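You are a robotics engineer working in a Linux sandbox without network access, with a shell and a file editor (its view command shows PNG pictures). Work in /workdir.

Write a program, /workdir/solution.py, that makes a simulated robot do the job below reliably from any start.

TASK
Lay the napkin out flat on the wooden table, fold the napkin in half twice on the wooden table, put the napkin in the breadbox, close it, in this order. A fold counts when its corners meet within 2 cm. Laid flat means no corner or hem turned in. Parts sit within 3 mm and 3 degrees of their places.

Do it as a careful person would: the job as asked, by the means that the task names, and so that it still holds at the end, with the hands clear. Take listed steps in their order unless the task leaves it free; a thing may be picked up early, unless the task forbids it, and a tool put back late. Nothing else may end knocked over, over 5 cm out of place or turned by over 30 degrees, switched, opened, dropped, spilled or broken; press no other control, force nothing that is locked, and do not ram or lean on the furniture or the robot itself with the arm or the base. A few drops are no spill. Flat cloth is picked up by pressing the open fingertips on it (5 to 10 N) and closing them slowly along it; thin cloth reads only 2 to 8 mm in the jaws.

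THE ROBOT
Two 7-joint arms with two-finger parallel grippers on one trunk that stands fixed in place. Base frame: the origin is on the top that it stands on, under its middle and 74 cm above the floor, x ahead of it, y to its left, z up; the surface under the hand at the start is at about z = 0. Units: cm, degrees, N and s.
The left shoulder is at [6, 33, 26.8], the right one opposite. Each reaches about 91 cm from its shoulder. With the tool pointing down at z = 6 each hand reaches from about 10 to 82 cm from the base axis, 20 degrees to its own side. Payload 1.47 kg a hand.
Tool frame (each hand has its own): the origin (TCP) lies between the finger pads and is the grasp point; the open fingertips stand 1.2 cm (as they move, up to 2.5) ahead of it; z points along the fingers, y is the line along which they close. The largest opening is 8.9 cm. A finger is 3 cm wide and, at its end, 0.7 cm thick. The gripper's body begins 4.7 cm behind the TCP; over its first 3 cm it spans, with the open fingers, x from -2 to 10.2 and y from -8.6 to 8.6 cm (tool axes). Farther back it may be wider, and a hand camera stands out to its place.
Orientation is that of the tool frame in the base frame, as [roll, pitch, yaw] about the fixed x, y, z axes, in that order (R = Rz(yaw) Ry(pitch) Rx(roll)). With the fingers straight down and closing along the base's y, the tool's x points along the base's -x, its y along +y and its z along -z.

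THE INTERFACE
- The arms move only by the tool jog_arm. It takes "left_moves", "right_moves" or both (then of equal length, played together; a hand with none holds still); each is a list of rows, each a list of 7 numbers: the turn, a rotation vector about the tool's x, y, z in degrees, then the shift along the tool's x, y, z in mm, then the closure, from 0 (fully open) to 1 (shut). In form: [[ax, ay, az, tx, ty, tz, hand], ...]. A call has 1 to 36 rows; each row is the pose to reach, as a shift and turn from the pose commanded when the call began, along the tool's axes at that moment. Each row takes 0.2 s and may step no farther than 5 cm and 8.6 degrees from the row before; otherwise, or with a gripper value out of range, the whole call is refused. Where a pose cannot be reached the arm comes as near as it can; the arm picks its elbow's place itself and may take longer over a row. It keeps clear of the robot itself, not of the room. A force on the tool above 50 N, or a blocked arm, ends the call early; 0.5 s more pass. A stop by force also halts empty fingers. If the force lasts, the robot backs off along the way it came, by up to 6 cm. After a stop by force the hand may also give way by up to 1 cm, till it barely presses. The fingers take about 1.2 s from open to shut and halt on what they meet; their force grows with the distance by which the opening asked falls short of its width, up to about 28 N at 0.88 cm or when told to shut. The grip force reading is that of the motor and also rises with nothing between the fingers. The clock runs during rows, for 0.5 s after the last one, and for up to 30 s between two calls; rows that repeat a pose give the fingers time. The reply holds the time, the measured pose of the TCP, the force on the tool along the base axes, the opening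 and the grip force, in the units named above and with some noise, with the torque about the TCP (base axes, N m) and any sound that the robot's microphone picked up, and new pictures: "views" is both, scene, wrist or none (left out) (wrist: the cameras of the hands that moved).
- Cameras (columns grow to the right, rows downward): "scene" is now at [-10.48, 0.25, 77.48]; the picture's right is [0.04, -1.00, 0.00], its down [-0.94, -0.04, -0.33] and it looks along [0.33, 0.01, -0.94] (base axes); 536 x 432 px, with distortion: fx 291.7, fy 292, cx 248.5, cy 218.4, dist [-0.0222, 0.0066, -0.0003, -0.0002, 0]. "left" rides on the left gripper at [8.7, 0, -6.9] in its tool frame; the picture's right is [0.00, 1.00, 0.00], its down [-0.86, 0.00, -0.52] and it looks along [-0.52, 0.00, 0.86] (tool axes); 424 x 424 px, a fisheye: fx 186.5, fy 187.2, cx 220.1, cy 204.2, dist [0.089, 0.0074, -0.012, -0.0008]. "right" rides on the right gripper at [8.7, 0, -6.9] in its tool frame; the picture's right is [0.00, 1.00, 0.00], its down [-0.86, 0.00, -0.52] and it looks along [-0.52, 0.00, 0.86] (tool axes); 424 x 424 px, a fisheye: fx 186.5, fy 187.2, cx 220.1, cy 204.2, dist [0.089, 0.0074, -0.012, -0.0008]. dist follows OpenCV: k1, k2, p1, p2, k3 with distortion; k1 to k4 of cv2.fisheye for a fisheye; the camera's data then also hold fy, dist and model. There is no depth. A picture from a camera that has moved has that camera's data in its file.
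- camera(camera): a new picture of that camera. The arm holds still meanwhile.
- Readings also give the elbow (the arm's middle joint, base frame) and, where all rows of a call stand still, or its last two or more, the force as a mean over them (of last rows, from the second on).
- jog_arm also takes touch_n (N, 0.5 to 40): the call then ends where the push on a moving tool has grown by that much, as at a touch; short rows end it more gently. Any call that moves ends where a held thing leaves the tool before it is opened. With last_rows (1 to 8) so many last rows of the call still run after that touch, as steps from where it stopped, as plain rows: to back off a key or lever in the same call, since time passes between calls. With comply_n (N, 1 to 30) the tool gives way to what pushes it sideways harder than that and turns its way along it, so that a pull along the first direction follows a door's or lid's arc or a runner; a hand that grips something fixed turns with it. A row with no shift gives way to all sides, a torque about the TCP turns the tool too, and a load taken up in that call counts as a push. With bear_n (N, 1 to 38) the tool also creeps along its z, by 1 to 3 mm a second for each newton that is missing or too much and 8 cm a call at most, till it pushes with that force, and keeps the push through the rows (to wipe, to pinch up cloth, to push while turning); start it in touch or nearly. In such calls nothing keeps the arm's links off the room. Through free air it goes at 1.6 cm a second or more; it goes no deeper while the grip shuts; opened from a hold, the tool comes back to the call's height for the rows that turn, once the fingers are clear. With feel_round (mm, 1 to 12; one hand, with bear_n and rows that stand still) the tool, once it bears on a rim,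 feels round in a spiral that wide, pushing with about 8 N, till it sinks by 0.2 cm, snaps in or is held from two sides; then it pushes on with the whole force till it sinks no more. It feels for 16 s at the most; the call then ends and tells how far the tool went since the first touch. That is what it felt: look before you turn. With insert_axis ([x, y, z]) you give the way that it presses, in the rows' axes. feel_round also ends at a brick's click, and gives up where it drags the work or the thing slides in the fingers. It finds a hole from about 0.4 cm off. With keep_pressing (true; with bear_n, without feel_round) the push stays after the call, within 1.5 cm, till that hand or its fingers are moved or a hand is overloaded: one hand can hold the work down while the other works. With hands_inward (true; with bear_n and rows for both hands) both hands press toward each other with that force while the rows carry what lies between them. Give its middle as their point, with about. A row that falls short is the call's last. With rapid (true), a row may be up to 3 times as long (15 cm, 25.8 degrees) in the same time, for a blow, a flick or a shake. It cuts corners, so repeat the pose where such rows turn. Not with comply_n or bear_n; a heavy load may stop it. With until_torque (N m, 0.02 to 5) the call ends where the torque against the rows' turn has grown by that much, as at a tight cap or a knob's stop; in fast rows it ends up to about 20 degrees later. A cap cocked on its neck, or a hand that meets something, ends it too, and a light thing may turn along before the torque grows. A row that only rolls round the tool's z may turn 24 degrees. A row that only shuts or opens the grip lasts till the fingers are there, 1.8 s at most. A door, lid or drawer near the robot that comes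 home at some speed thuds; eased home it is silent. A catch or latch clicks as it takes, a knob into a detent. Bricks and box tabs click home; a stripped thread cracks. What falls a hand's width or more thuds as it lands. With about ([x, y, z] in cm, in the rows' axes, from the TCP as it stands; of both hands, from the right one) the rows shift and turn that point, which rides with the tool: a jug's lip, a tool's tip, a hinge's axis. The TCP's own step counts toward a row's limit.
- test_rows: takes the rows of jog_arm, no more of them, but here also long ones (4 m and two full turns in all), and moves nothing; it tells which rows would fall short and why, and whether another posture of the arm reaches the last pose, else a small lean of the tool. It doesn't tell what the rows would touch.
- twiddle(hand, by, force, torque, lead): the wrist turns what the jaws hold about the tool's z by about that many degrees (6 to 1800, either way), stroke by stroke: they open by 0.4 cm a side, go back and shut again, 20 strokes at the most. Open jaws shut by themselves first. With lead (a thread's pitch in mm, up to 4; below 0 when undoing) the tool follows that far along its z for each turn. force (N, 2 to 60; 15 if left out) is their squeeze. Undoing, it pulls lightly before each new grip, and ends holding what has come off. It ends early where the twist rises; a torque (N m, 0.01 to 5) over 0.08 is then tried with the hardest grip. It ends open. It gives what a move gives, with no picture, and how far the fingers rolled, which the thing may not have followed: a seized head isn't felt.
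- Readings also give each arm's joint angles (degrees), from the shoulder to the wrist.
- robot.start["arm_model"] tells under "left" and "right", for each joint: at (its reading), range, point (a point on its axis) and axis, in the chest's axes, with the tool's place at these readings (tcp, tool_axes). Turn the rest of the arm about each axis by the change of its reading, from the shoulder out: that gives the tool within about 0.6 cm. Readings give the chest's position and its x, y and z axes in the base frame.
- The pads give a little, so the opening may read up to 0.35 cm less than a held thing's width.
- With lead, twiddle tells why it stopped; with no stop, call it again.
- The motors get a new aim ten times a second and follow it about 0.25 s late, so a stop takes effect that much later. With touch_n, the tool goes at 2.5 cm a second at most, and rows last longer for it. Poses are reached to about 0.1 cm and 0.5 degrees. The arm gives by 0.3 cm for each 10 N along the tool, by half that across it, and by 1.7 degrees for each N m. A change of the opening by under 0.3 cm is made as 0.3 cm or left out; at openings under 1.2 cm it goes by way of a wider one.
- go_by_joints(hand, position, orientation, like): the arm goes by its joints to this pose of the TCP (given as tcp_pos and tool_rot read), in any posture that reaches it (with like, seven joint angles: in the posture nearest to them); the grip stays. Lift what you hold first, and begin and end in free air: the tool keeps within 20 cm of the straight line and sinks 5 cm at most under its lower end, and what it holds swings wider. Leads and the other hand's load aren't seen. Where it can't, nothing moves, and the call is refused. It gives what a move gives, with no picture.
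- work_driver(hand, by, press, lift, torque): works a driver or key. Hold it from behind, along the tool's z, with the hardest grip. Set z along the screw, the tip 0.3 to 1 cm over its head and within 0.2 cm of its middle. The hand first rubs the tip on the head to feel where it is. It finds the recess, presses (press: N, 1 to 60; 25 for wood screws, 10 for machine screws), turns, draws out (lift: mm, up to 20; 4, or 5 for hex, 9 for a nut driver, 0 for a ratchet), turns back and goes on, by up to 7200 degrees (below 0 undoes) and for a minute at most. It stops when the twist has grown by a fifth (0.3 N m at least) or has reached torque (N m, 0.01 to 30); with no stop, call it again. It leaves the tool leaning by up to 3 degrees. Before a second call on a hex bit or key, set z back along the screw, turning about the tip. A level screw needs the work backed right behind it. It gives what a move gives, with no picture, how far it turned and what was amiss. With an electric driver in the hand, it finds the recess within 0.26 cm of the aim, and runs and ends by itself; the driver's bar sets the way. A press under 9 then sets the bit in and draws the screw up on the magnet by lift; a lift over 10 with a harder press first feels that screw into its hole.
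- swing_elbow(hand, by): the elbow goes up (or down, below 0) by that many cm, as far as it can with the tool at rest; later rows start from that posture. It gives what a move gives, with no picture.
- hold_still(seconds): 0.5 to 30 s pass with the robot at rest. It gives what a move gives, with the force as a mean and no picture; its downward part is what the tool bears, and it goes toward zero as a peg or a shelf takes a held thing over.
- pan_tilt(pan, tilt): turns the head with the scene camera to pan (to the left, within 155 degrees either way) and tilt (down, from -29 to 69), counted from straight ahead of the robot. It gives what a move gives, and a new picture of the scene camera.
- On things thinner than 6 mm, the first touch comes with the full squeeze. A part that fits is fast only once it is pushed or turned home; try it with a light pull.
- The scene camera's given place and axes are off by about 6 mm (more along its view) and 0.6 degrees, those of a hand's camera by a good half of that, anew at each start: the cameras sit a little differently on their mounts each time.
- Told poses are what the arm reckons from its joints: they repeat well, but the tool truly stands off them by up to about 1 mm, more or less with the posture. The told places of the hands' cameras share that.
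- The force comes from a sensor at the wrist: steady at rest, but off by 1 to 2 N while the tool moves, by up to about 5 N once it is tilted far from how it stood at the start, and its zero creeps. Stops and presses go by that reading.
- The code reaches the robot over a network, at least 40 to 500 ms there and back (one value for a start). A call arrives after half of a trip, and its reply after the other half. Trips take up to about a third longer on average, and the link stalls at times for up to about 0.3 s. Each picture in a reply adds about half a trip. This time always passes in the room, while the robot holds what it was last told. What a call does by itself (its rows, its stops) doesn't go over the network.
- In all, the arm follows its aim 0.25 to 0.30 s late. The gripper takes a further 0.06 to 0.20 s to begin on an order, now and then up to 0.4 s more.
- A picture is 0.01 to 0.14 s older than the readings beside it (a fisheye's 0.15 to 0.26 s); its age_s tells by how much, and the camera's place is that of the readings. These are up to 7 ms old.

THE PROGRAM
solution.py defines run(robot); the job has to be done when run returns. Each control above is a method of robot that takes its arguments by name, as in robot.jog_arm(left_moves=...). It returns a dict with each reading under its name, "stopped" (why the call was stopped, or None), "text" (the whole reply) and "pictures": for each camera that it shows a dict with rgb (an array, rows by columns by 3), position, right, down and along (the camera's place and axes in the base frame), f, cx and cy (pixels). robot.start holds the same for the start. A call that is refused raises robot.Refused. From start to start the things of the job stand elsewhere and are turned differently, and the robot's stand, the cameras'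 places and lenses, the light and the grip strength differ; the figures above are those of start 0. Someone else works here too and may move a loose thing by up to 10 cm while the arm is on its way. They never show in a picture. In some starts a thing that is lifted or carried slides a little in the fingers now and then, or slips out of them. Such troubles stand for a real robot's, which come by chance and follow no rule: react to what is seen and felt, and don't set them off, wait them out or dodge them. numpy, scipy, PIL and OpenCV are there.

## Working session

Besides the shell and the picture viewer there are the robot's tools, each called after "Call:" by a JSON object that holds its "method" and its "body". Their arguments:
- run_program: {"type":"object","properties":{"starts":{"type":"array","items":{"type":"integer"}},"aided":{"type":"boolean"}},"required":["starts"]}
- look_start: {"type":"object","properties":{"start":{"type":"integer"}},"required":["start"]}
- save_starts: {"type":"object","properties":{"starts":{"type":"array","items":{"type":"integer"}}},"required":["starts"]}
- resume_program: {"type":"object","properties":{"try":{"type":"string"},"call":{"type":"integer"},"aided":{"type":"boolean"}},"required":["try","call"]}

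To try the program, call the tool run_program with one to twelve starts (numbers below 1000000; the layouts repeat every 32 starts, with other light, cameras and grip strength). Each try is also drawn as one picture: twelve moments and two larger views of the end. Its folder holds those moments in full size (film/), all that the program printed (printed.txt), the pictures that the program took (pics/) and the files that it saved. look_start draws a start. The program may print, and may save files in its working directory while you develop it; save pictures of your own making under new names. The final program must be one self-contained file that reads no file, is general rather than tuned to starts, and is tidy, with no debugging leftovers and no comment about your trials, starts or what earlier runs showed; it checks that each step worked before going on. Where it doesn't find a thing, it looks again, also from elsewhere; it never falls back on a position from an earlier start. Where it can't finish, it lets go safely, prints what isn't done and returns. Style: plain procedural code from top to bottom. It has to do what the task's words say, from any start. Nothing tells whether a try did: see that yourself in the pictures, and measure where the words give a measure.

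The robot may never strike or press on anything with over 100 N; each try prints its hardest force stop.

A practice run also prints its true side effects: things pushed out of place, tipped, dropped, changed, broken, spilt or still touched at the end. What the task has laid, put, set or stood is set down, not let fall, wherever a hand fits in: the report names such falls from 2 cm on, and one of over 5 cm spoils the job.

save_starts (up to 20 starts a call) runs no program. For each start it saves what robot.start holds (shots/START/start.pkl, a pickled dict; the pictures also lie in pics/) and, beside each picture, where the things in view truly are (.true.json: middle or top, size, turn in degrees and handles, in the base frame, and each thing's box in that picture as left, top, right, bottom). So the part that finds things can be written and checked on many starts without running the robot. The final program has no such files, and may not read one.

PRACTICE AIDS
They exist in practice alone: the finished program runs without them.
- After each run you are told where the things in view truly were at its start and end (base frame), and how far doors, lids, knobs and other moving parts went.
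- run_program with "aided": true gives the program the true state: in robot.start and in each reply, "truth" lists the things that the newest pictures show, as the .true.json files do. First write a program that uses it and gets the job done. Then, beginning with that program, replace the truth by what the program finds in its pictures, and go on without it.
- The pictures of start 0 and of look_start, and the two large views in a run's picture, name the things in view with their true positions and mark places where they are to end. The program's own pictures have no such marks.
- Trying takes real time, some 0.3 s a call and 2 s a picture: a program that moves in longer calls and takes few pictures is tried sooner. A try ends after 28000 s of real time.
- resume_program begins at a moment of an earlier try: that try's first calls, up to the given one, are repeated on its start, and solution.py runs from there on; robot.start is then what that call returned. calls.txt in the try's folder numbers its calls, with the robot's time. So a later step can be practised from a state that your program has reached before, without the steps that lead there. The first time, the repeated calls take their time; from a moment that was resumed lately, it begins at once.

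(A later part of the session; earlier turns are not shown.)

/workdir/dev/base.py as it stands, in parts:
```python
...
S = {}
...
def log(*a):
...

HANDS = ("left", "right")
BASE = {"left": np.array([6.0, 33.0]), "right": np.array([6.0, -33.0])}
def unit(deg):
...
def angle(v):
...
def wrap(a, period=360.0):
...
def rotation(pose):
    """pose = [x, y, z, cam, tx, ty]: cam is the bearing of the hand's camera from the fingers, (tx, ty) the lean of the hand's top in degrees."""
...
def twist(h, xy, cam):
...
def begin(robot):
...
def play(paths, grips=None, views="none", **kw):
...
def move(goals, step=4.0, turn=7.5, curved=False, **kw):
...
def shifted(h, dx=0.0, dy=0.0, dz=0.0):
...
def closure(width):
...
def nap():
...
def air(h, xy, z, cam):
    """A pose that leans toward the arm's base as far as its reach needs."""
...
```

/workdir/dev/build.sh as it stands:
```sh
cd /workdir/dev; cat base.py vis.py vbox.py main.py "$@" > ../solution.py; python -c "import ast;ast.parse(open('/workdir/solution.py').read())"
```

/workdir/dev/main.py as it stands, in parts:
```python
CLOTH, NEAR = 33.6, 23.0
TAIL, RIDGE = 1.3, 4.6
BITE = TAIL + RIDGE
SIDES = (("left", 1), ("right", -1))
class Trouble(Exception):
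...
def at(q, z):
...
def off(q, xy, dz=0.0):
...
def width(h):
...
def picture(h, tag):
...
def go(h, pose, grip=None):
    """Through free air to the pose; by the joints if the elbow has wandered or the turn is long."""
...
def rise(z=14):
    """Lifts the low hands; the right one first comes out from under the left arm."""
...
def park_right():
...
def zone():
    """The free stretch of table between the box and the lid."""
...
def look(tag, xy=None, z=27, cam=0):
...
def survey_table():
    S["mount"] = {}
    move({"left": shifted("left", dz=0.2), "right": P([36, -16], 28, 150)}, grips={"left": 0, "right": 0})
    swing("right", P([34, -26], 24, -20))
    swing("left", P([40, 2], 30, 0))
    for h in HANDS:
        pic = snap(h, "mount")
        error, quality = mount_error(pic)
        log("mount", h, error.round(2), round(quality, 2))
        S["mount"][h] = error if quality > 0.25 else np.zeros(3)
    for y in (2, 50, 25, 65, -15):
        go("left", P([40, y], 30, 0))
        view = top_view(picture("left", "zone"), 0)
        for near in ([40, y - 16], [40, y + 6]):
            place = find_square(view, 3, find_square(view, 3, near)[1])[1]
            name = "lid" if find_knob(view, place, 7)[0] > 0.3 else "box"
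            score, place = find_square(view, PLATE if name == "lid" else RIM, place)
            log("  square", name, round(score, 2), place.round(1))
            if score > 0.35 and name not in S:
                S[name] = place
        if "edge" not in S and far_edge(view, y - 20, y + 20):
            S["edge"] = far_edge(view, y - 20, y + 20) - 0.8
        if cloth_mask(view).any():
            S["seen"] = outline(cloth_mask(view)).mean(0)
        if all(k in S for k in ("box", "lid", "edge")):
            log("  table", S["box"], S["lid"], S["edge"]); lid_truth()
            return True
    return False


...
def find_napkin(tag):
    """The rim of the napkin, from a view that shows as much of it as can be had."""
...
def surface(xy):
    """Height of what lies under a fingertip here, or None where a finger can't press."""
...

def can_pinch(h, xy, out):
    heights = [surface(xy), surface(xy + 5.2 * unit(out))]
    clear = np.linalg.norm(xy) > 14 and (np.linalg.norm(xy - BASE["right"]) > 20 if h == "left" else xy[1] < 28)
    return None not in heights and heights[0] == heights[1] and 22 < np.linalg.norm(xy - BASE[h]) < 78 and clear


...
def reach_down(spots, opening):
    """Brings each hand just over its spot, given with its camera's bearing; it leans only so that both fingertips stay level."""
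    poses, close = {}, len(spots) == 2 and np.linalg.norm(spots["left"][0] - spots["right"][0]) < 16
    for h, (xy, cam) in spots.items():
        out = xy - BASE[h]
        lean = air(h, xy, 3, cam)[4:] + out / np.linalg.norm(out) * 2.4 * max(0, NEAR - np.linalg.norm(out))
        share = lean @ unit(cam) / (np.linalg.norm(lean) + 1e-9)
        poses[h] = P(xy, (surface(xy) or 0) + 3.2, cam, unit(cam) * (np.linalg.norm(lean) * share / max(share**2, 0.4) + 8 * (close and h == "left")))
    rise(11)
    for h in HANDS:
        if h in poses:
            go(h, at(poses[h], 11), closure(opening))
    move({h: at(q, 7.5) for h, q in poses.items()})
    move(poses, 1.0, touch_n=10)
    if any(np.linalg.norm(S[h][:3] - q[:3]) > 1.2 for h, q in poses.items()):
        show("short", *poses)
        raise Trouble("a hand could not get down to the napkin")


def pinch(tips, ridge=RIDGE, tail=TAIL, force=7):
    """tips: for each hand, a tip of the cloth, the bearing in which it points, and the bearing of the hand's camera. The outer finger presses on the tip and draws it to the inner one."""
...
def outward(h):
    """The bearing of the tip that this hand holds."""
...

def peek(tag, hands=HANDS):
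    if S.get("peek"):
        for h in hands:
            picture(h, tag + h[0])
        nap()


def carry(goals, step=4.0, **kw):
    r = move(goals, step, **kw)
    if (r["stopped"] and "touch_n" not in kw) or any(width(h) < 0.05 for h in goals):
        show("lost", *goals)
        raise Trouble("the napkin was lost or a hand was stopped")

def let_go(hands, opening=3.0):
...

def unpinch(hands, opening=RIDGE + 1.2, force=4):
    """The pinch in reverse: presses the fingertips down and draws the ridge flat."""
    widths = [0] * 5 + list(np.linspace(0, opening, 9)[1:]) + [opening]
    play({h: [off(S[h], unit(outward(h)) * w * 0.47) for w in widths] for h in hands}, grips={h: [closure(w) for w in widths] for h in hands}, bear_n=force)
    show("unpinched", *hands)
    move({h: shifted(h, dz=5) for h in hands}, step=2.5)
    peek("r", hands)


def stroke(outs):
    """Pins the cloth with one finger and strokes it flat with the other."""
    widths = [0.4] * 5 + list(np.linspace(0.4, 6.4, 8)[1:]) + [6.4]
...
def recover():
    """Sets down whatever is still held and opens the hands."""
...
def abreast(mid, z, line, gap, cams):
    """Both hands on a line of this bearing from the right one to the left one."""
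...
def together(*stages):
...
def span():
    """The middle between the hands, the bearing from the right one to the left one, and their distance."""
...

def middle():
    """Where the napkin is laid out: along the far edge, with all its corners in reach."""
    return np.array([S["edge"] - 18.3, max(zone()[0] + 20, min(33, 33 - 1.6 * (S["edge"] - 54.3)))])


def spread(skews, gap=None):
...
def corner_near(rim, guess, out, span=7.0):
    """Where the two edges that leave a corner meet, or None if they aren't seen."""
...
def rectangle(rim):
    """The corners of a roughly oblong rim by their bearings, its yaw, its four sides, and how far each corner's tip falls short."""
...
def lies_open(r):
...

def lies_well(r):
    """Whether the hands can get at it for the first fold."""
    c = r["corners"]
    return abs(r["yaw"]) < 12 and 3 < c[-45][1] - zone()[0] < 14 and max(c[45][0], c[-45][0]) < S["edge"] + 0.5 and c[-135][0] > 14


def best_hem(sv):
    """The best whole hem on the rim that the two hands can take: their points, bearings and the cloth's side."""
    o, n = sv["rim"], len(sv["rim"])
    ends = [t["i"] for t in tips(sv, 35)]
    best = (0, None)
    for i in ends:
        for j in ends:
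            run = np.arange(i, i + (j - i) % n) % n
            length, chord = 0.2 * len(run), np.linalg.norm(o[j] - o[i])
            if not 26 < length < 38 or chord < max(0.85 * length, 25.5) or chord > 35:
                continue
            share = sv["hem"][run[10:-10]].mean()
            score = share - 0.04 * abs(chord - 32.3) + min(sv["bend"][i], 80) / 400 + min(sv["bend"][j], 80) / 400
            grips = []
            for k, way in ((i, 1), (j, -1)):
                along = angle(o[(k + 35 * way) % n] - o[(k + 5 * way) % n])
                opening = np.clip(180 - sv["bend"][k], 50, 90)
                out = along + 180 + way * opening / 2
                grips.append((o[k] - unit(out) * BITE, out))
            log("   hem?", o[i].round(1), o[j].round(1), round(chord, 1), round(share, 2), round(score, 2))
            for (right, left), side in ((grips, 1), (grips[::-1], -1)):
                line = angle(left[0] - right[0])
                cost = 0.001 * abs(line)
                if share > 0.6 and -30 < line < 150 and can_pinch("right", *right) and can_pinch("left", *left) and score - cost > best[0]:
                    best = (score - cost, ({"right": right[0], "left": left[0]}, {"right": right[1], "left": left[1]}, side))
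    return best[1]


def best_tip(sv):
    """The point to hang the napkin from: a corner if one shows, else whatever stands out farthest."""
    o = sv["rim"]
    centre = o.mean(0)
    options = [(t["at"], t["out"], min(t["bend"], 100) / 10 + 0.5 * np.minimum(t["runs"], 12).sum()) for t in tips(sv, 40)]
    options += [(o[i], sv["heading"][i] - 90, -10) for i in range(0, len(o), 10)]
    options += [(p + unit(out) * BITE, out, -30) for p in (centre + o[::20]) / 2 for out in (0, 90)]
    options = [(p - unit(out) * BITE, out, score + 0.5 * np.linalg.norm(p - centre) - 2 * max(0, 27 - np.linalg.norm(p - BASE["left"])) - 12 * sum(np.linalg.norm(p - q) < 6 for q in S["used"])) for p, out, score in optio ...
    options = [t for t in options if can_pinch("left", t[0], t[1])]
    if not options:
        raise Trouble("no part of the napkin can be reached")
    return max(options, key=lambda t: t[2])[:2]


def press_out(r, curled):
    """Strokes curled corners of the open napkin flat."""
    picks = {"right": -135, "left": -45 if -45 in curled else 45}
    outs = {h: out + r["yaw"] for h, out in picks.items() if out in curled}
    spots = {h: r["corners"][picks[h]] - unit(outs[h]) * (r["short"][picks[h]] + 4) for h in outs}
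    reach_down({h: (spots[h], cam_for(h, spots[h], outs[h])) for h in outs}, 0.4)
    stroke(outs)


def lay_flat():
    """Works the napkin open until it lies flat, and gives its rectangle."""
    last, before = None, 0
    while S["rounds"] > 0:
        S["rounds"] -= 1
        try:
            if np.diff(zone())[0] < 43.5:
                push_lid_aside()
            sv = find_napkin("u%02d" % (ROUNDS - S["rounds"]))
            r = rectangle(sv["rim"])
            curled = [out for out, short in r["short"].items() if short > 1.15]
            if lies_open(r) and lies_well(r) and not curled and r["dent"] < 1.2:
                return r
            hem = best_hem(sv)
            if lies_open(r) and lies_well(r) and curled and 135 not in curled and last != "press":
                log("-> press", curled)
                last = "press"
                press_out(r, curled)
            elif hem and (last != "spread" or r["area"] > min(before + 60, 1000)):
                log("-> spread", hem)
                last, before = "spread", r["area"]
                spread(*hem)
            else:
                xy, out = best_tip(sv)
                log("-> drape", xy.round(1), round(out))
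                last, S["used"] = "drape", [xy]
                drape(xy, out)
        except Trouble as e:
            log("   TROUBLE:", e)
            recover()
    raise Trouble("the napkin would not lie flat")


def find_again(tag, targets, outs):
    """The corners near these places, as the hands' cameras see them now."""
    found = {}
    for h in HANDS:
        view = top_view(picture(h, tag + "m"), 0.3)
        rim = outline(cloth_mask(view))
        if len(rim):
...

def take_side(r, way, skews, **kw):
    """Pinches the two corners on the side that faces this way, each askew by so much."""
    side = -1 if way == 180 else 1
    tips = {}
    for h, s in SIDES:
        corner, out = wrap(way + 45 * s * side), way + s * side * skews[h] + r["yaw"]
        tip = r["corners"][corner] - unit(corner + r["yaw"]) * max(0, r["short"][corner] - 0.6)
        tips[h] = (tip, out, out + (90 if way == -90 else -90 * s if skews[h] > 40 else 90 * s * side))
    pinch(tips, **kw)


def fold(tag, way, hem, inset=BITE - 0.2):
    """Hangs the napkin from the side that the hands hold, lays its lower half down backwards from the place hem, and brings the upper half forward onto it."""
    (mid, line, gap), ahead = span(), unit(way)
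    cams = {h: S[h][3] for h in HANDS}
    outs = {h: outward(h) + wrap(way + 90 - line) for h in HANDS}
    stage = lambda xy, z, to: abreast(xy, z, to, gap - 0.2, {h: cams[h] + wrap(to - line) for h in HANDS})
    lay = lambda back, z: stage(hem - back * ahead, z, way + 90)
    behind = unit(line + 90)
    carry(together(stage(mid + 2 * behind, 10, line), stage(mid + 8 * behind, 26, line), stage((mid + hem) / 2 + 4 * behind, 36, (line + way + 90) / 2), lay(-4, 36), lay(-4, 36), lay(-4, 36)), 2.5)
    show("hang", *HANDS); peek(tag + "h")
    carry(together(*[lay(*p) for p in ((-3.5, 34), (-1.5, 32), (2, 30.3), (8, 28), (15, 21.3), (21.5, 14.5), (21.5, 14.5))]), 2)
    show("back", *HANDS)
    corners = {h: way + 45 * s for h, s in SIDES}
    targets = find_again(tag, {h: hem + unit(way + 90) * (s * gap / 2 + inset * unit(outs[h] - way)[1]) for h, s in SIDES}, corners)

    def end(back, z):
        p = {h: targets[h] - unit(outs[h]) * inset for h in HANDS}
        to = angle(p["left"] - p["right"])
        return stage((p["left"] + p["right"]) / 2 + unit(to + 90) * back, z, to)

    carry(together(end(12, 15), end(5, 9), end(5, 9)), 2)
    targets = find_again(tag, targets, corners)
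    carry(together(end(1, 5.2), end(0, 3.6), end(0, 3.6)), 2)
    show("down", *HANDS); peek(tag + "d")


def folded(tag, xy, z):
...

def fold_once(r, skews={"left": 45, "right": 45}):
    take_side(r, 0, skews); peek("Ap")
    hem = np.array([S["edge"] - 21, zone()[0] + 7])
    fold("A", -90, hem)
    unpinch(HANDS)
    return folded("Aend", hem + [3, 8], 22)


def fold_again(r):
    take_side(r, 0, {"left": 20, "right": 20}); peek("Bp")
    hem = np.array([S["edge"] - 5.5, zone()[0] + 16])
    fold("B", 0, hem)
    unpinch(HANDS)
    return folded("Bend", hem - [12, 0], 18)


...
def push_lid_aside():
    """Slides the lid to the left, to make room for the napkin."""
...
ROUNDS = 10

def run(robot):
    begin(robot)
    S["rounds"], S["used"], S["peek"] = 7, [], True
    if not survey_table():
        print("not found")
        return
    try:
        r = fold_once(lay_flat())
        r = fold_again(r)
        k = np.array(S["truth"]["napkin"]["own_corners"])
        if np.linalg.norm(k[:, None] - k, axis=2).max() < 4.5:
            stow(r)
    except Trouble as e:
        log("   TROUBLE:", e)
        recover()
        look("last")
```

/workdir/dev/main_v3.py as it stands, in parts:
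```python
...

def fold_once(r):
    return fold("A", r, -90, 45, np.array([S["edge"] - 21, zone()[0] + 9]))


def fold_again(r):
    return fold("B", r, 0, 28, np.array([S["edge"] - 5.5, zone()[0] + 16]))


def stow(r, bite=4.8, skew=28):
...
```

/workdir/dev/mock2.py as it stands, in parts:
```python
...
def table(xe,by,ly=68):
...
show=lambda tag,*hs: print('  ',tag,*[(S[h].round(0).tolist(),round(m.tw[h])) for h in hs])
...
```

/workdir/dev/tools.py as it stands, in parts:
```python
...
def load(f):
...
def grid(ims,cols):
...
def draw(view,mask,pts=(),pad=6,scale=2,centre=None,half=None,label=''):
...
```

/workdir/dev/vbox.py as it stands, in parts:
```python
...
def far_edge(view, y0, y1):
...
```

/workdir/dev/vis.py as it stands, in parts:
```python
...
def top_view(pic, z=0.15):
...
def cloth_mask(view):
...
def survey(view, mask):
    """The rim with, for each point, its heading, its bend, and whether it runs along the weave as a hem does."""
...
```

View /tmp/a.png

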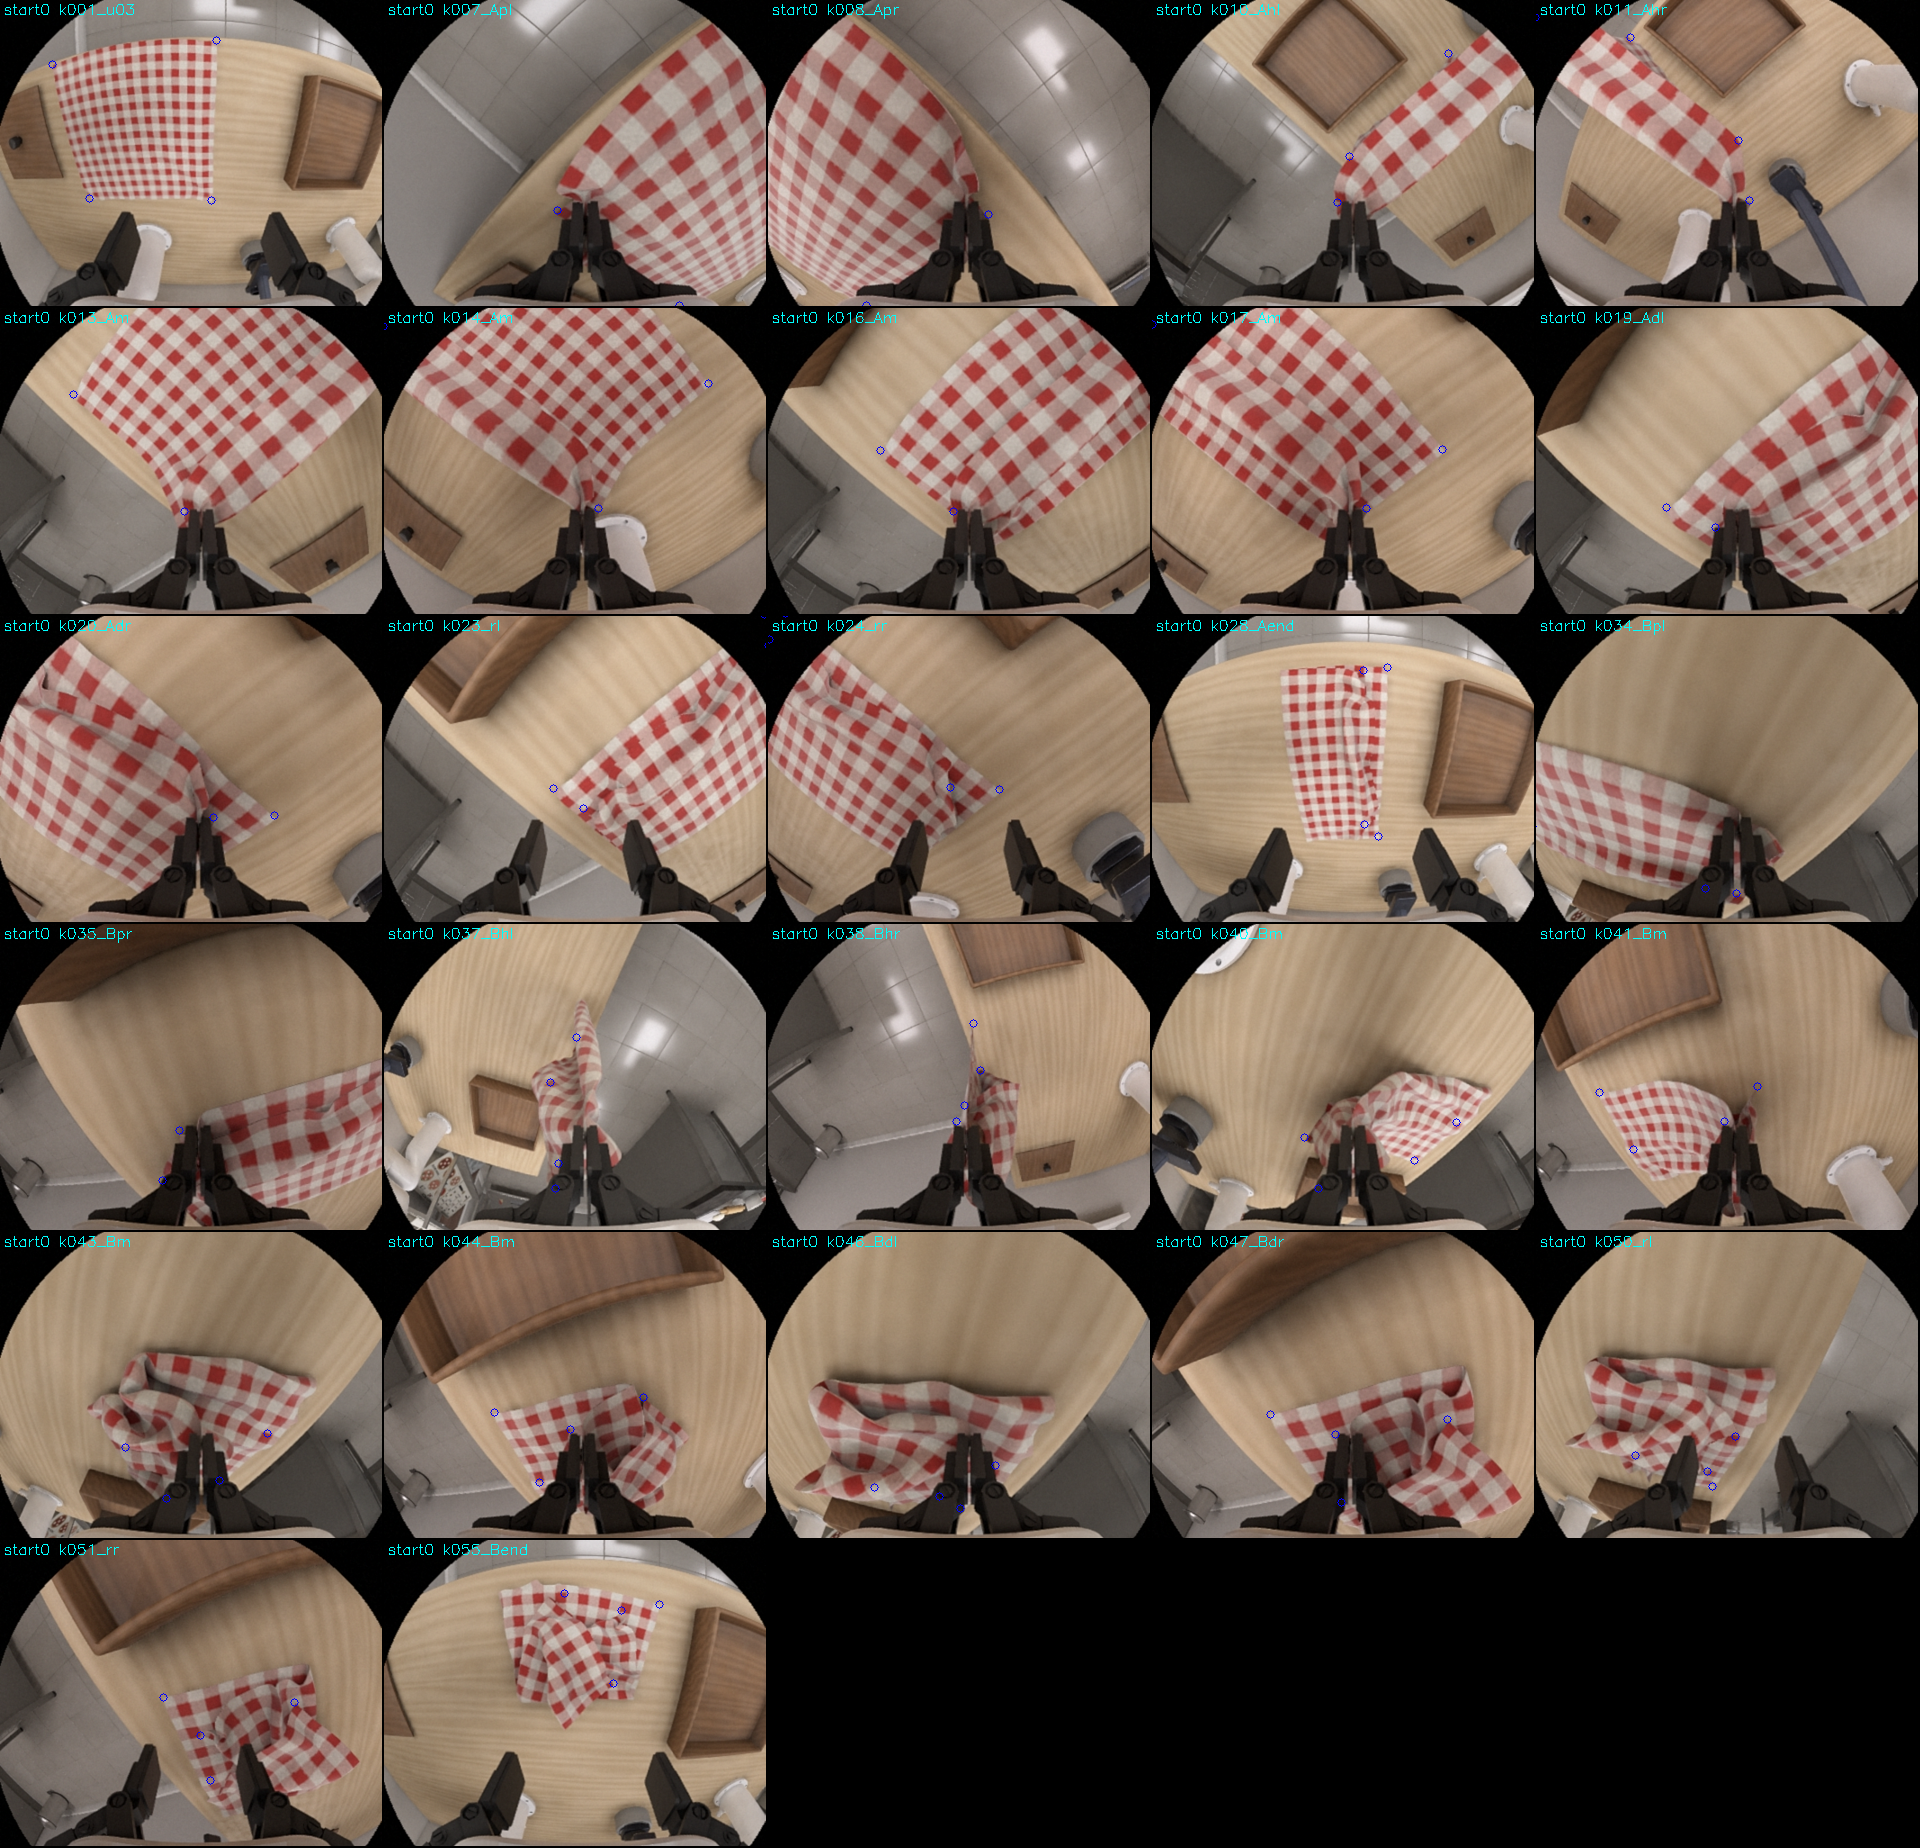

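```bash
cd /workdir/dev; cat > edit.py <<'EOF'
import re
class Src:
    def __init__(s,f): s.f=f; s.t=open(f).read()
    def put(s,name,new):
        m=re.search(r'^def %s\(.*?(?=^def |^[A-Z]+[A-Z, ]* = |\Z)'%name,s.t,re.S|re.M); assert m,name
        s.t=s.t[:m.start()]+new.strip('\n')+('\n\n\n' if new.strip() else '')+s.t[m.end():]
    def sub(s,a,b):
        assert a in s.t,a
        s.t=s.t.replace(a,b)
    def save(s): open(s.f,'w').write(s.t.rstrip('\n')+'\n')
EOF
python3 - <<'EOF'
from edit import Src
s=Src('main.py')
s.sub("TAIL, RIDGE = 1.3, 4.6","TAIL, RIDGE = 1.2, 3.7")
s.sub('''        if "edge" not in S and far_edge(view, y - 20, y + 20):
            S["edge"] = far_edge(view, y - 20, y + 20) - 0.8
''','''        if "edge" not in S and "box" in S and far_edge(view, S["box"][1] + 17, S["box"][1] + 42):
            S["edge"] = far_edge(view, S["box"][1] + 17, S["box"][1] + 42) - 0.8
''')
s.put('can_pinch','''
def can_pinch(h, tip, out):
    xy = tip - BITE * unit(out)
    heights = [surface(xy), surface(tip - unit(out) * TAIL)]
    clear = np.linalg.norm(xy) > 14 and (np.linalg.norm(xy - BASE["right"]) > 20 if h == "left" else xy[1] < 27)
    return None not in heights and heights[0] == heights[1] and 19.5 < np.linalg.norm(xy - BASE[h]) < 73 and clear
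''')
s.put('peek','''
def peek(tag, hands=HANDS):
    if S.get("peek"):
        for h in hands:
            picture(h, tag + h[0])
        t = nap()
        if t:
            k = np.array(t["own_corners"])
            for h in hands:
                d = np.linalg.norm(k - (S[h][:3] + 2.5 * rotation(S[h])[:, 2]), axis=1)
                log("     tail", tag, h, "corner", d.argmin(), np.sort(d)[:2].round(1), "width", width(h))
''')
s.put('unpinch','''
def unpinch(hands, opening=RIDGE + 1.2, force=4):
    """The pinch in reverse: presses the fingertips down and draws the ridge flat."""
    play({h: [S[h]] * 5 for h in hands}, bear_n=force)
    show("pressed", *hands)
    widths = [0] + list(np.linspace(0, opening, 9)[1:]) + [opening]
    play({h: [off(S[h], unit(outward(h)) * w * 0.47) for w in widths] for h in hands}, grips={h: [closure(w) for w in widths] for h in hands}, bear_n=force)
    show("unpinched", *hands)
    move({h: shifted(h, dz=5) for h in hands}, step=2.5)
    peek("r", hands)
''')
s.put('cam_for','''
def cam_for(h, tip, out):
    """The camera's bearing for a pinch: the one that keeps it ahead of the hands in the carry, if the wrist allows."""
    cam = out - 90 * dict(SIDES)[h]
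    return cam if abs(twist(h, tip, cam)) < 150 else cam + 180


def lift(z):
    """The left hand's way up with what it holds, clear of its own shoulder."""
    q = S["left"]
    out = q[:2] - BASE["left"]
    return [at(q, q[2] + 10), air("left", BASE["left"] + unit(angle(out)) * np.clip(np.linalg.norm(out), 34, 45), z, q[3])]
''')
s.put('drape','''
def drape(tip, out):
    """Hangs the napkin from one point and draws it in over the table's far edge, so that its lowest corner comes to lie free."""
    h, y0 = "left", zone()[0]
    pinch({h: (tip, out, cam_for(h, tip, out))}, ridge=4.6)
    start, end = np.array([S["edge"] + 4, y0 + 38]), np.array([S["edge"] - 35, y0 + 5.5])
    carry({h: lift(48) + [air(h, start, 46, 10)]}, 4.5, curved=True)
    carry({h: [air(h, start + (end - start) * t, z, 10 - 50 * t) for t, z in ((0, 28), (0.25, 17), (0.6, 9), (1, 4.5))]}, 4)
    let_go([h])
    S["used"] = [tip, end]


def trail(turn):
    """Hangs the napkin from the corner that the left hand holds and trails it out toward the far edge, the hand turned by so much."""
    h, way = "left", unit(52)
    end = np.array([S["edge"] - 7, max(39, zone()[0] + 39)])
    cam = 52 - 90 + turn
    carry({h: lift(40) + [air(h, end - 38 * way, 48, cam), air(h, end - 46 * way, 47, cam)]}, 4, curved=True)
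    carry({h: [air(h, end - back * way, z, cam) for back, z in ((45, 44), (40, 41), (24, 27), (6, 9), (0, 4.2))]}, 3.5)


def side_corner(sv, apex):
    """A corner on the rim from which a hem runs toward the held corner: its tip, the bearing for its pinch and the side to which the hem faces."""
    o, n, best = sv["rim"], len(sv["rim"]), (0, None)
    for t in tips(sv, 35):
        i, far = t["i"], np.linalg.norm(t["at"] - apex)
        for way, run, other in ((1, *t["runs"]), (-1, *t["runs"][::-1])):
            along = angle(o[(i + 35 * way) % n] - o[(i + 5 * way) % n])
            out = along + 180 + way * S["slant"]
            tip = t["at"] + 0.5 * unit(t["out"])
            score = min(run, 18) / 18 + min(other, 4) / 8 + min(t["bend"], 80) / 160 - 0.12 * max(0, abs(far - 29.5) - 1.5) - abs(wrap(along - angle(apex - t["at"]))) / 80
            if 20 < far < 34 and run > 4:
                log("   side?", t["at"].round(1), "far", round(far, 1), "runs", round(run), round(other), "bend", round(t["bend"]), "score", round(score, 2), can_pinch("right", tip, out))
                if score > best[0] and can_pinch("right", tip, out):
                    best = (score, (tip, out, way))
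    return best


def open_from(tip, out):
    """Keeps hold of one corner, trails the napkin until the next corner shows, takes that too and spreads the napkin."""
    pinch({"left": (tip, out, cam_for("left", tip, out))}); peek("p", ["left"])
    for turn, least in ((0, 1.3), (70, 1.2), (-70, 1.0), (130, 0.6)):
        park_right()
        trail(turn); peek("t", ["left"])
        apex = S["left"][:2]
        go("right", air("right", apex - [15, 25], 22, 20), 0)
        view = top_view(picture("right", "kite"), 0.4); nap()
        score, found = side_corner(survey(view, cloth_mask(view)), apex) if cloth_mask(view).any() else (0, None)
        if score > least:
            tip, out, side = found
            pinch({"right": (tip, out, cam_for("right", tip, out))}); peek("p", ["right"])
            spread(side, {"left": 45, "right": 90 - S["slant"]}, np.clip(span()[2], 23.5, 25))
            return
    let_go(["left"])
''')
s.sub('''    rise(11)
    for h in HANDS:
        if h in poses:''','''    if len(spots) == 2 or "left" in spots:
        rise(11)
    for h in HANDS:
        if h in poses:''')
s.put('middle','''
def middle():
    """Where the napkin is laid out: along the far edge, with all its corners in reach."""
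    return np.array([S["edge"] - 17.8, max(zone()[0] + 20, min(33, 33 - 1.6 * (S["edge"] - 54.3)))])
''')
s.put('spread','''
def spread(side, skews, gap=None):
    """Hangs the napkin from the hem that the hands hold and lays it out: toward the far edge (side 1) or from over it (side -1). skews: the bearings of the held tips from the hem's outer side."""
    mid, line, now = span()
    gap, centre = gap or now, middle()
    inset = {h: BITE * unit(skews[h])[0] for h in HANDS}
    square = 90 + side * np.degrees((inset["left"] - inset["right"]) / gap)
    turns = {h: wrap(90 - 90 * side + side * s * skews[h] - outward(h)) for h, s in SIDES}
    cams = {h: S[h][3] for h in HANDS}
    stage = lambda xy, z, t, slack=0.4: abreast(np.array(xy), z, line + (square - line) * t, now + (gap - now) * t - slack, {h: cams[h] + turns[h] * t for h in HANDS})
    end = centre + [side * (CLOTH - inset["left"] - inset["right"]) / 2, 0]
    hang = np.array([max(20.5, end[0] - 33) if side > 0 else S["edge"] + 3, centre[1]])
    first = mid + 10 * side * unit(line + 90)
    first[0] = np.clip(first[0], 28, 46)
    carry(together(stage(mid, 7, 0), stage(first, 23, 0.5), stage((first + hang) / 2, 35, 1), stage(hang, 36, 1), stage(hang, 36, 1)), 3)
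    show("hang", *HANDS); peek("h")
    path = ((0, 34.5), (0.08, 32.5), (0.22, 29.5), (0.53, 20), (0.84, 9)) if side > 0 else ((0, 25), (0.22, 17), (0.7, 8))
    carry(together(*[stage(hang + (end - hang) * t, z, 1) for t, z in path], stage(end - [side * 1.3, 0], 5, 1, 0.2), stage(end, 3.4, 1, 0), stage(end, 3.4, 1, 0)), 3)
    show("down", *HANDS); peek("d")
    unpinch(HANDS)
''')
s.put('best_hem','''
def best_hem(sv):
    """The best whole hem on the rim that the two hands can take: their tips with the bearings for the pinches, and the side to which it faces."""
    o, n = sv["rim"], len(sv["rim"])
    ends = tips(sv, 35)
    best = (0, None)
    for a in ends:
        for b in ends:
            i, j = a["i"], b["i"]
            run = np.arange(i, i + (j - i) % n) % n
            length, chord = 0.2 * len(run), np.linalg.norm(o[j] - o[i])
            if not 28 < length < 38 or chord < max(0.88 * length, 28) or chord > 35.5:
                continue
            share = sv["hem"][run[10:-10]].mean()
            score, grips = share - 0.05 * abs(chord - 33), []
            for t, way in ((a, 1), (b, -1)):
                along = angle(o[(t["i"] + 40 * way) % n] - o[(t["i"] + 8 * way) % n])
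                diagonal = along + 180 + way * 45
                tip = corner_near(o, t["at"] + 0.5 * unit(diagonal), diagonal)
                short = 2.0 if tip is None else (tip - t["at"]) @ unit(diagonal)
                tip = t["at"] + 0.5 * unit(diagonal) if abs(short - 0.5) > 0.6 else tip
                score += min(t["runs"][way > 0], 8) / 60 - 0.1 * max(0, short - 0.8)
                grips.append((tip, along + 180 + way * (90 - S["skew"])))
            log("   hem?", o[i].round(1), o[j].round(1), round(chord, 1), round(share, 2), round(score, 2))
            for (right, left), side in ((grips, 1), (grips[::-1], -1)):
                line = angle(left[0] - right[0])
                cost = 0.0007 * abs(line - 90) + 0.1 * (side == S.get("side"))
                if share > 0.65 and -20 < line < 160 and can_pinch("right", *right) and can_pinch("left", *left) and score - cost > best[0]:
                    best = (score - cost, ({"right": right, "left": left}, side))
    return best[1]
''')
s.put('best_tip','''
def best_tip(sv):
    """The place to hang the napkin from, its bearing and whether it is a free corner."""
    o = sv["rim"]
    centre = o.mean(0)
    options = [(t["at"] + 0.5 * unit(t["out"]), t["out"], min(t["bend"], 90) / 10 + np.minimum(t["runs"], 7).sum(), min(t["runs"]) > 3.5 and t["bend"] > 55) for t in tips(sv, 40)]
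    options += [(o[i], sv["heading"][i] - 90, -10, False) for i in range(0, len(o), 10)]
    options += [(p + unit(out) * BITE, out, -30, False) for p in (centre + o[::20]) / 2 for out in (0, 90)]
    merit = lambda t: t[2] + 0.5 * np.linalg.norm(t[0] - centre) - 2 * max(0, 26 - np.linalg.norm(t[0] - BITE * unit(t[1]) - BASE["left"])) - 12 * sum(np.linalg.norm(t[0] - q) < 8 for q in S["used"])
    options = [t for t in options if can_pinch("left", t[0], t[1])]
    if not options:
        raise Trouble("no part of the napkin can be reached")
    tip, out, _, free = max(options, key=merit)
    return tip, out, free
''')
s.put('press_out','''
def press_out(r, curled):
    """Strokes pleated corners of the open napkin flat."""
    picks = {"right": next((c for c in (-135, -45) if c in curled), None), "left": next((c for c in (45, 135) if c in curled), None)}
    outs = {h: c + r["yaw"] for h, c in picks.items() if c is not None}
    spots = {h: r["corners"][picks[h]] - unit(outs[h]) * (r["short"][picks[h]] + 3.6) for h in outs}
    reach_down({h: (spots[h], cam_for(h, spots[h], outs[h])) for h in outs}, 0.4)
    stroke(outs)
''')
s.put('lies_well','''
def lies_well(r):
    """Whether the hands can get at it for the first fold."""
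    return abs(r["yaw"]) < 20 and all(can_pinch(h, r["corners"][45 * s], 45 * s + r["yaw"]) for h, s in SIDES)
''')
s.put('lay_flat','''
def lay_flat():
    """Works the napkin open until it lies flat, and gives its rectangle."""
    last, before = None, 0
    while S["rounds"] > 0:
        S["rounds"] -= 1
        try:
            sv = find_napkin("u%02d" % (ROUNDS - S["rounds"]))
            r = rectangle(sv["rim"])
            curled = [out for out, short in r["short"].items() if short > 1.15]
            if lies_open(r) and lies_well(r) and not curled and r["dent"] < 1.2:
                return r
            hem = best_hem(sv) if r["area"] > 600 else None
            tip, out, free = best_tip(sv)
            cramped = zone()[1] < middle()[1] + 20
            if cramped and last:
                push_lid_aside()
            if lies_open(r) and lies_well(r) and curled and last != "press":
                log("-> press", curled)
                last = "press"
                press_out(r, curled)
            elif hem and (last != "spread" or r["area"] > min(before + 60, 1000)):
                log("-> spread", hem)
                last, before, S["side"] = "spread", r["area"], hem[1]
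                pinch({h: (*grip, cam_for(h, *grip)) for h, grip in hem[0].items()}); peek("p")
                spread(hem[1], dict.fromkeys(HANDS, S["skew"]))
            elif last == "drape" or (free and (last or not cramped)):
                log("-> open from", tip.round(1), round(out), free)
                last, S["used"] = "open", [tip]
                open_from(tip, out)
            else:
                log("-> drape", tip.round(1), round(out))
                last, S["used"] = "drape", [tip]
                drape(tip, out)
        except Trouble as e:
            log("   TROUBLE:", e)
            recover()
    raise Trouble("the napkin would not lie flat")
''')
s.put('take_side','''
def take_side(r, way, skew, inward=0.0, **kw):
    """Pinches the two corners on the side that faces this way, each askew by so much."""
    side = -1 if way == 180 else 1
    tips = {}
    for h, s in SIDES:
        corner, out = wrap(way + 45 * s * side), way + s * side * skew + r["yaw"]
        tip = r["corners"][corner] - unit(corner + r["yaw"]) * max(0, r["short"][corner] - 0.6) - s * inward * unit(r["yaw"] + 90)
        tips[h] = (tip, out, out - 90 * s if skew > 40 else out + 90 * s * side)
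    pinch(tips, **kw)
''')
s.put('fold_once','''
def fold_once(r):
    take_side(r, 0, S["skew"]); peek("Ap")
    hem = np.array([S["edge"] - 20.5, zone()[0] + 6])
    fold("A", -90, hem)
    unpinch(HANDS)
    return folded("Aend", hem + [3, 8], 22)
''')
s.sub('take_side(r, 0, {"left": 20, "right": 20}); peek("Bp")','take_side(r, 0, S["skew2"], 0.5); peek("Bp")')
s.sub("carry(together(end(1, 5.2), end(0, 3.6), end(0, 3.6)), 2)","carry(together(end(1, 5.2), end(0, 3.6), end(0, 3.6)), 2)")
s.put('run','''
def run(robot):
    begin(robot)
    k = int(abs(robot.start["left_tcp_pos"][0] * 100 + robot.start["right_tcp_pos"][1] * 100))
    S.update(rounds=7, used=[], peek=True, out={}, skew=(45, 62)[k % 2], slant=(25, 40)[k // 2 % 2], skew2=(15, 30)[k // 4 % 2])
    log("variant", S["skew"], S["slant"], S["skew2"])
    if not survey_table():
        print("not found")
        return
    try:
        r = fold_once(lay_flat())
        k = np.array(S["truth"]["napkin"]["own_corners"])
        if np.sort(np.linalg.norm(k[:, None] - k, axis=2).ravel())[7] < 3:
            r = fold_again(r)
    except Trouble as e:
        log("   TROUBLE:", e)
        recover()
        look("last")
''')
s.save()
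EOF
sh build.sh
cat > mock3.py <<'EOF'
exec(open('/workdir/dev/mock2.py').read().split("if __name__")[0])
S.update(skew=62,slant=25,skew2=15)
L=lambda f: pickle.load(open(sorted(glob.glob('/workdir/runs/'+f))[0],'rb'))
for f in sorted(glob.glob('/workdir/runs/0[13][0-4]_start*/k*_zone.pkl')):
    d=pickle.load(open(f,'rb'))
    if d['hands']['left'][1]<10 and d['truth']:
        b=d['truth']['breadbox']['centre']; v=top_view(d['pic'],0)
        print(f[14:], round(far_edge(v,b[1]+17,b[1]+42)-0.8-b[0]-16,1),end='; ')
for s in (0,8,9):
    d=L(f'014_start{s}/k*_u14.pkl'); b=d['truth']['breadbox']['centre']; table(b[0]+16,b[1])
    v=top_view(d['pic'],0.4); sv=survey(v,cloth_mask(v)); t=best_tip(sv); print(t); drape(*t[:2]); show('end','left')
    d=L(f'014_start{s}/k*_u15.pkl'); m.pic=d['pic']; v=top_view(d['pic'],0.4); sv=survey(v,cloth_mask(v)); print(best_tip(sv))
    open_from(np.array([S['edge']-5,zone()[0]+33]),42)
    for side,o in ((1,-25),(-1,190)):
        pinch({'left':(np.array([S['edge']-5,zone()[0]+33]),42,-48)}); trail(0); tip=S['left'][:2]+30*unit(232+20*side); out=232+20*side+25*side
        pinch({'right':(tip,out,cam_for('right',tip,out))}); spread(side,{'left':45,'right':65},24)
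for f in ('031_start0/k*_u02.pkl','030_start8/k*_u07.pkl','014_start9/k*_u17.pkl'):
    d=L(f); b=d['truth']['breadbox']['centre']; table(b[0]+16,b[1]); v=top_view(d['pic'],0.4); sv=survey(v,cloth_mask(v)); hem=best_hem(sv); print(hem)
    pinch({h: (*grip, cam_for(h, *grip)) for h, grip in hem[0].items()}); spread(hem[1], dict.fromkeys(HANDS, S["skew"]))
fold_once(square(middle())); press_out(square(middle()),[135,-45])
EOF
python3 mock3.py 2>&1 | cut -c1-1500 | uniq
```

```text
014_start0/k010_zone.pkl 0.0; 014_start2/k010_zone.pkl 1.1; Traceback (most recent call last):
  File "/workdir/dev/mock3.py", line 8, in <module>
    print(f[14:], round(far_edge(v,b[1]+17,b[1]+42)-0.8-b[0]-16,1),end='; ')
                        ~~~~~~~~~~~~~~~~~~~~~~~~~~~^~~~
TypeError: unsupported operand type(s) for -: 'NoneType' and 'float'
```

```bash
cd /workdir/dev; cat > t_edge.py <<'EOF'
exec(open('/workdir/dev/tools.py').read())
ims=[]
for f in sorted(glob.glob('/workdir/runs/0[13][0-4]_start*/k*_zone.pkl')):
    d=pickle.load(open(f,'rb'))
    if d['hands']['left'][1]<10 and d['truth']:
        b=d['truth']['breadbox']['centre']; v=top_view(d['pic'],0)
        e=far_edge(v,b[1]+17,b[1]+42)
        print(f[14:], e and round(e-0.8-b[0]-16,1))
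        ims.append(draw(v,np.zeros_like(v['ok'],np.uint8),[((b[0]+16,b[1]+30),'e',(255,0,0))],centre=(45,b[1]+20),half=27,scale=1,label=f[14:25]))
save('/tmp/a.png',grid(ims,6))
EOF
python3 t_edge.py
```

```text
014_start0/k010_zone.pkl 0.0
014_start2/k010_zone.pkl 1.1
014_start8/k010_zone.pkl None
014_start9/k010_zone.pkl 0.3
030_start0/k007_zone.pkl 0.1
030_start17/k007_zone.pkl None
030_start2/k007_zone.pkl 1.0
030_start5/k007_zone.pkl 0.4
030_start8/k007_zone.pkl None
030_start9/k007_zone.pkl 0.2
```

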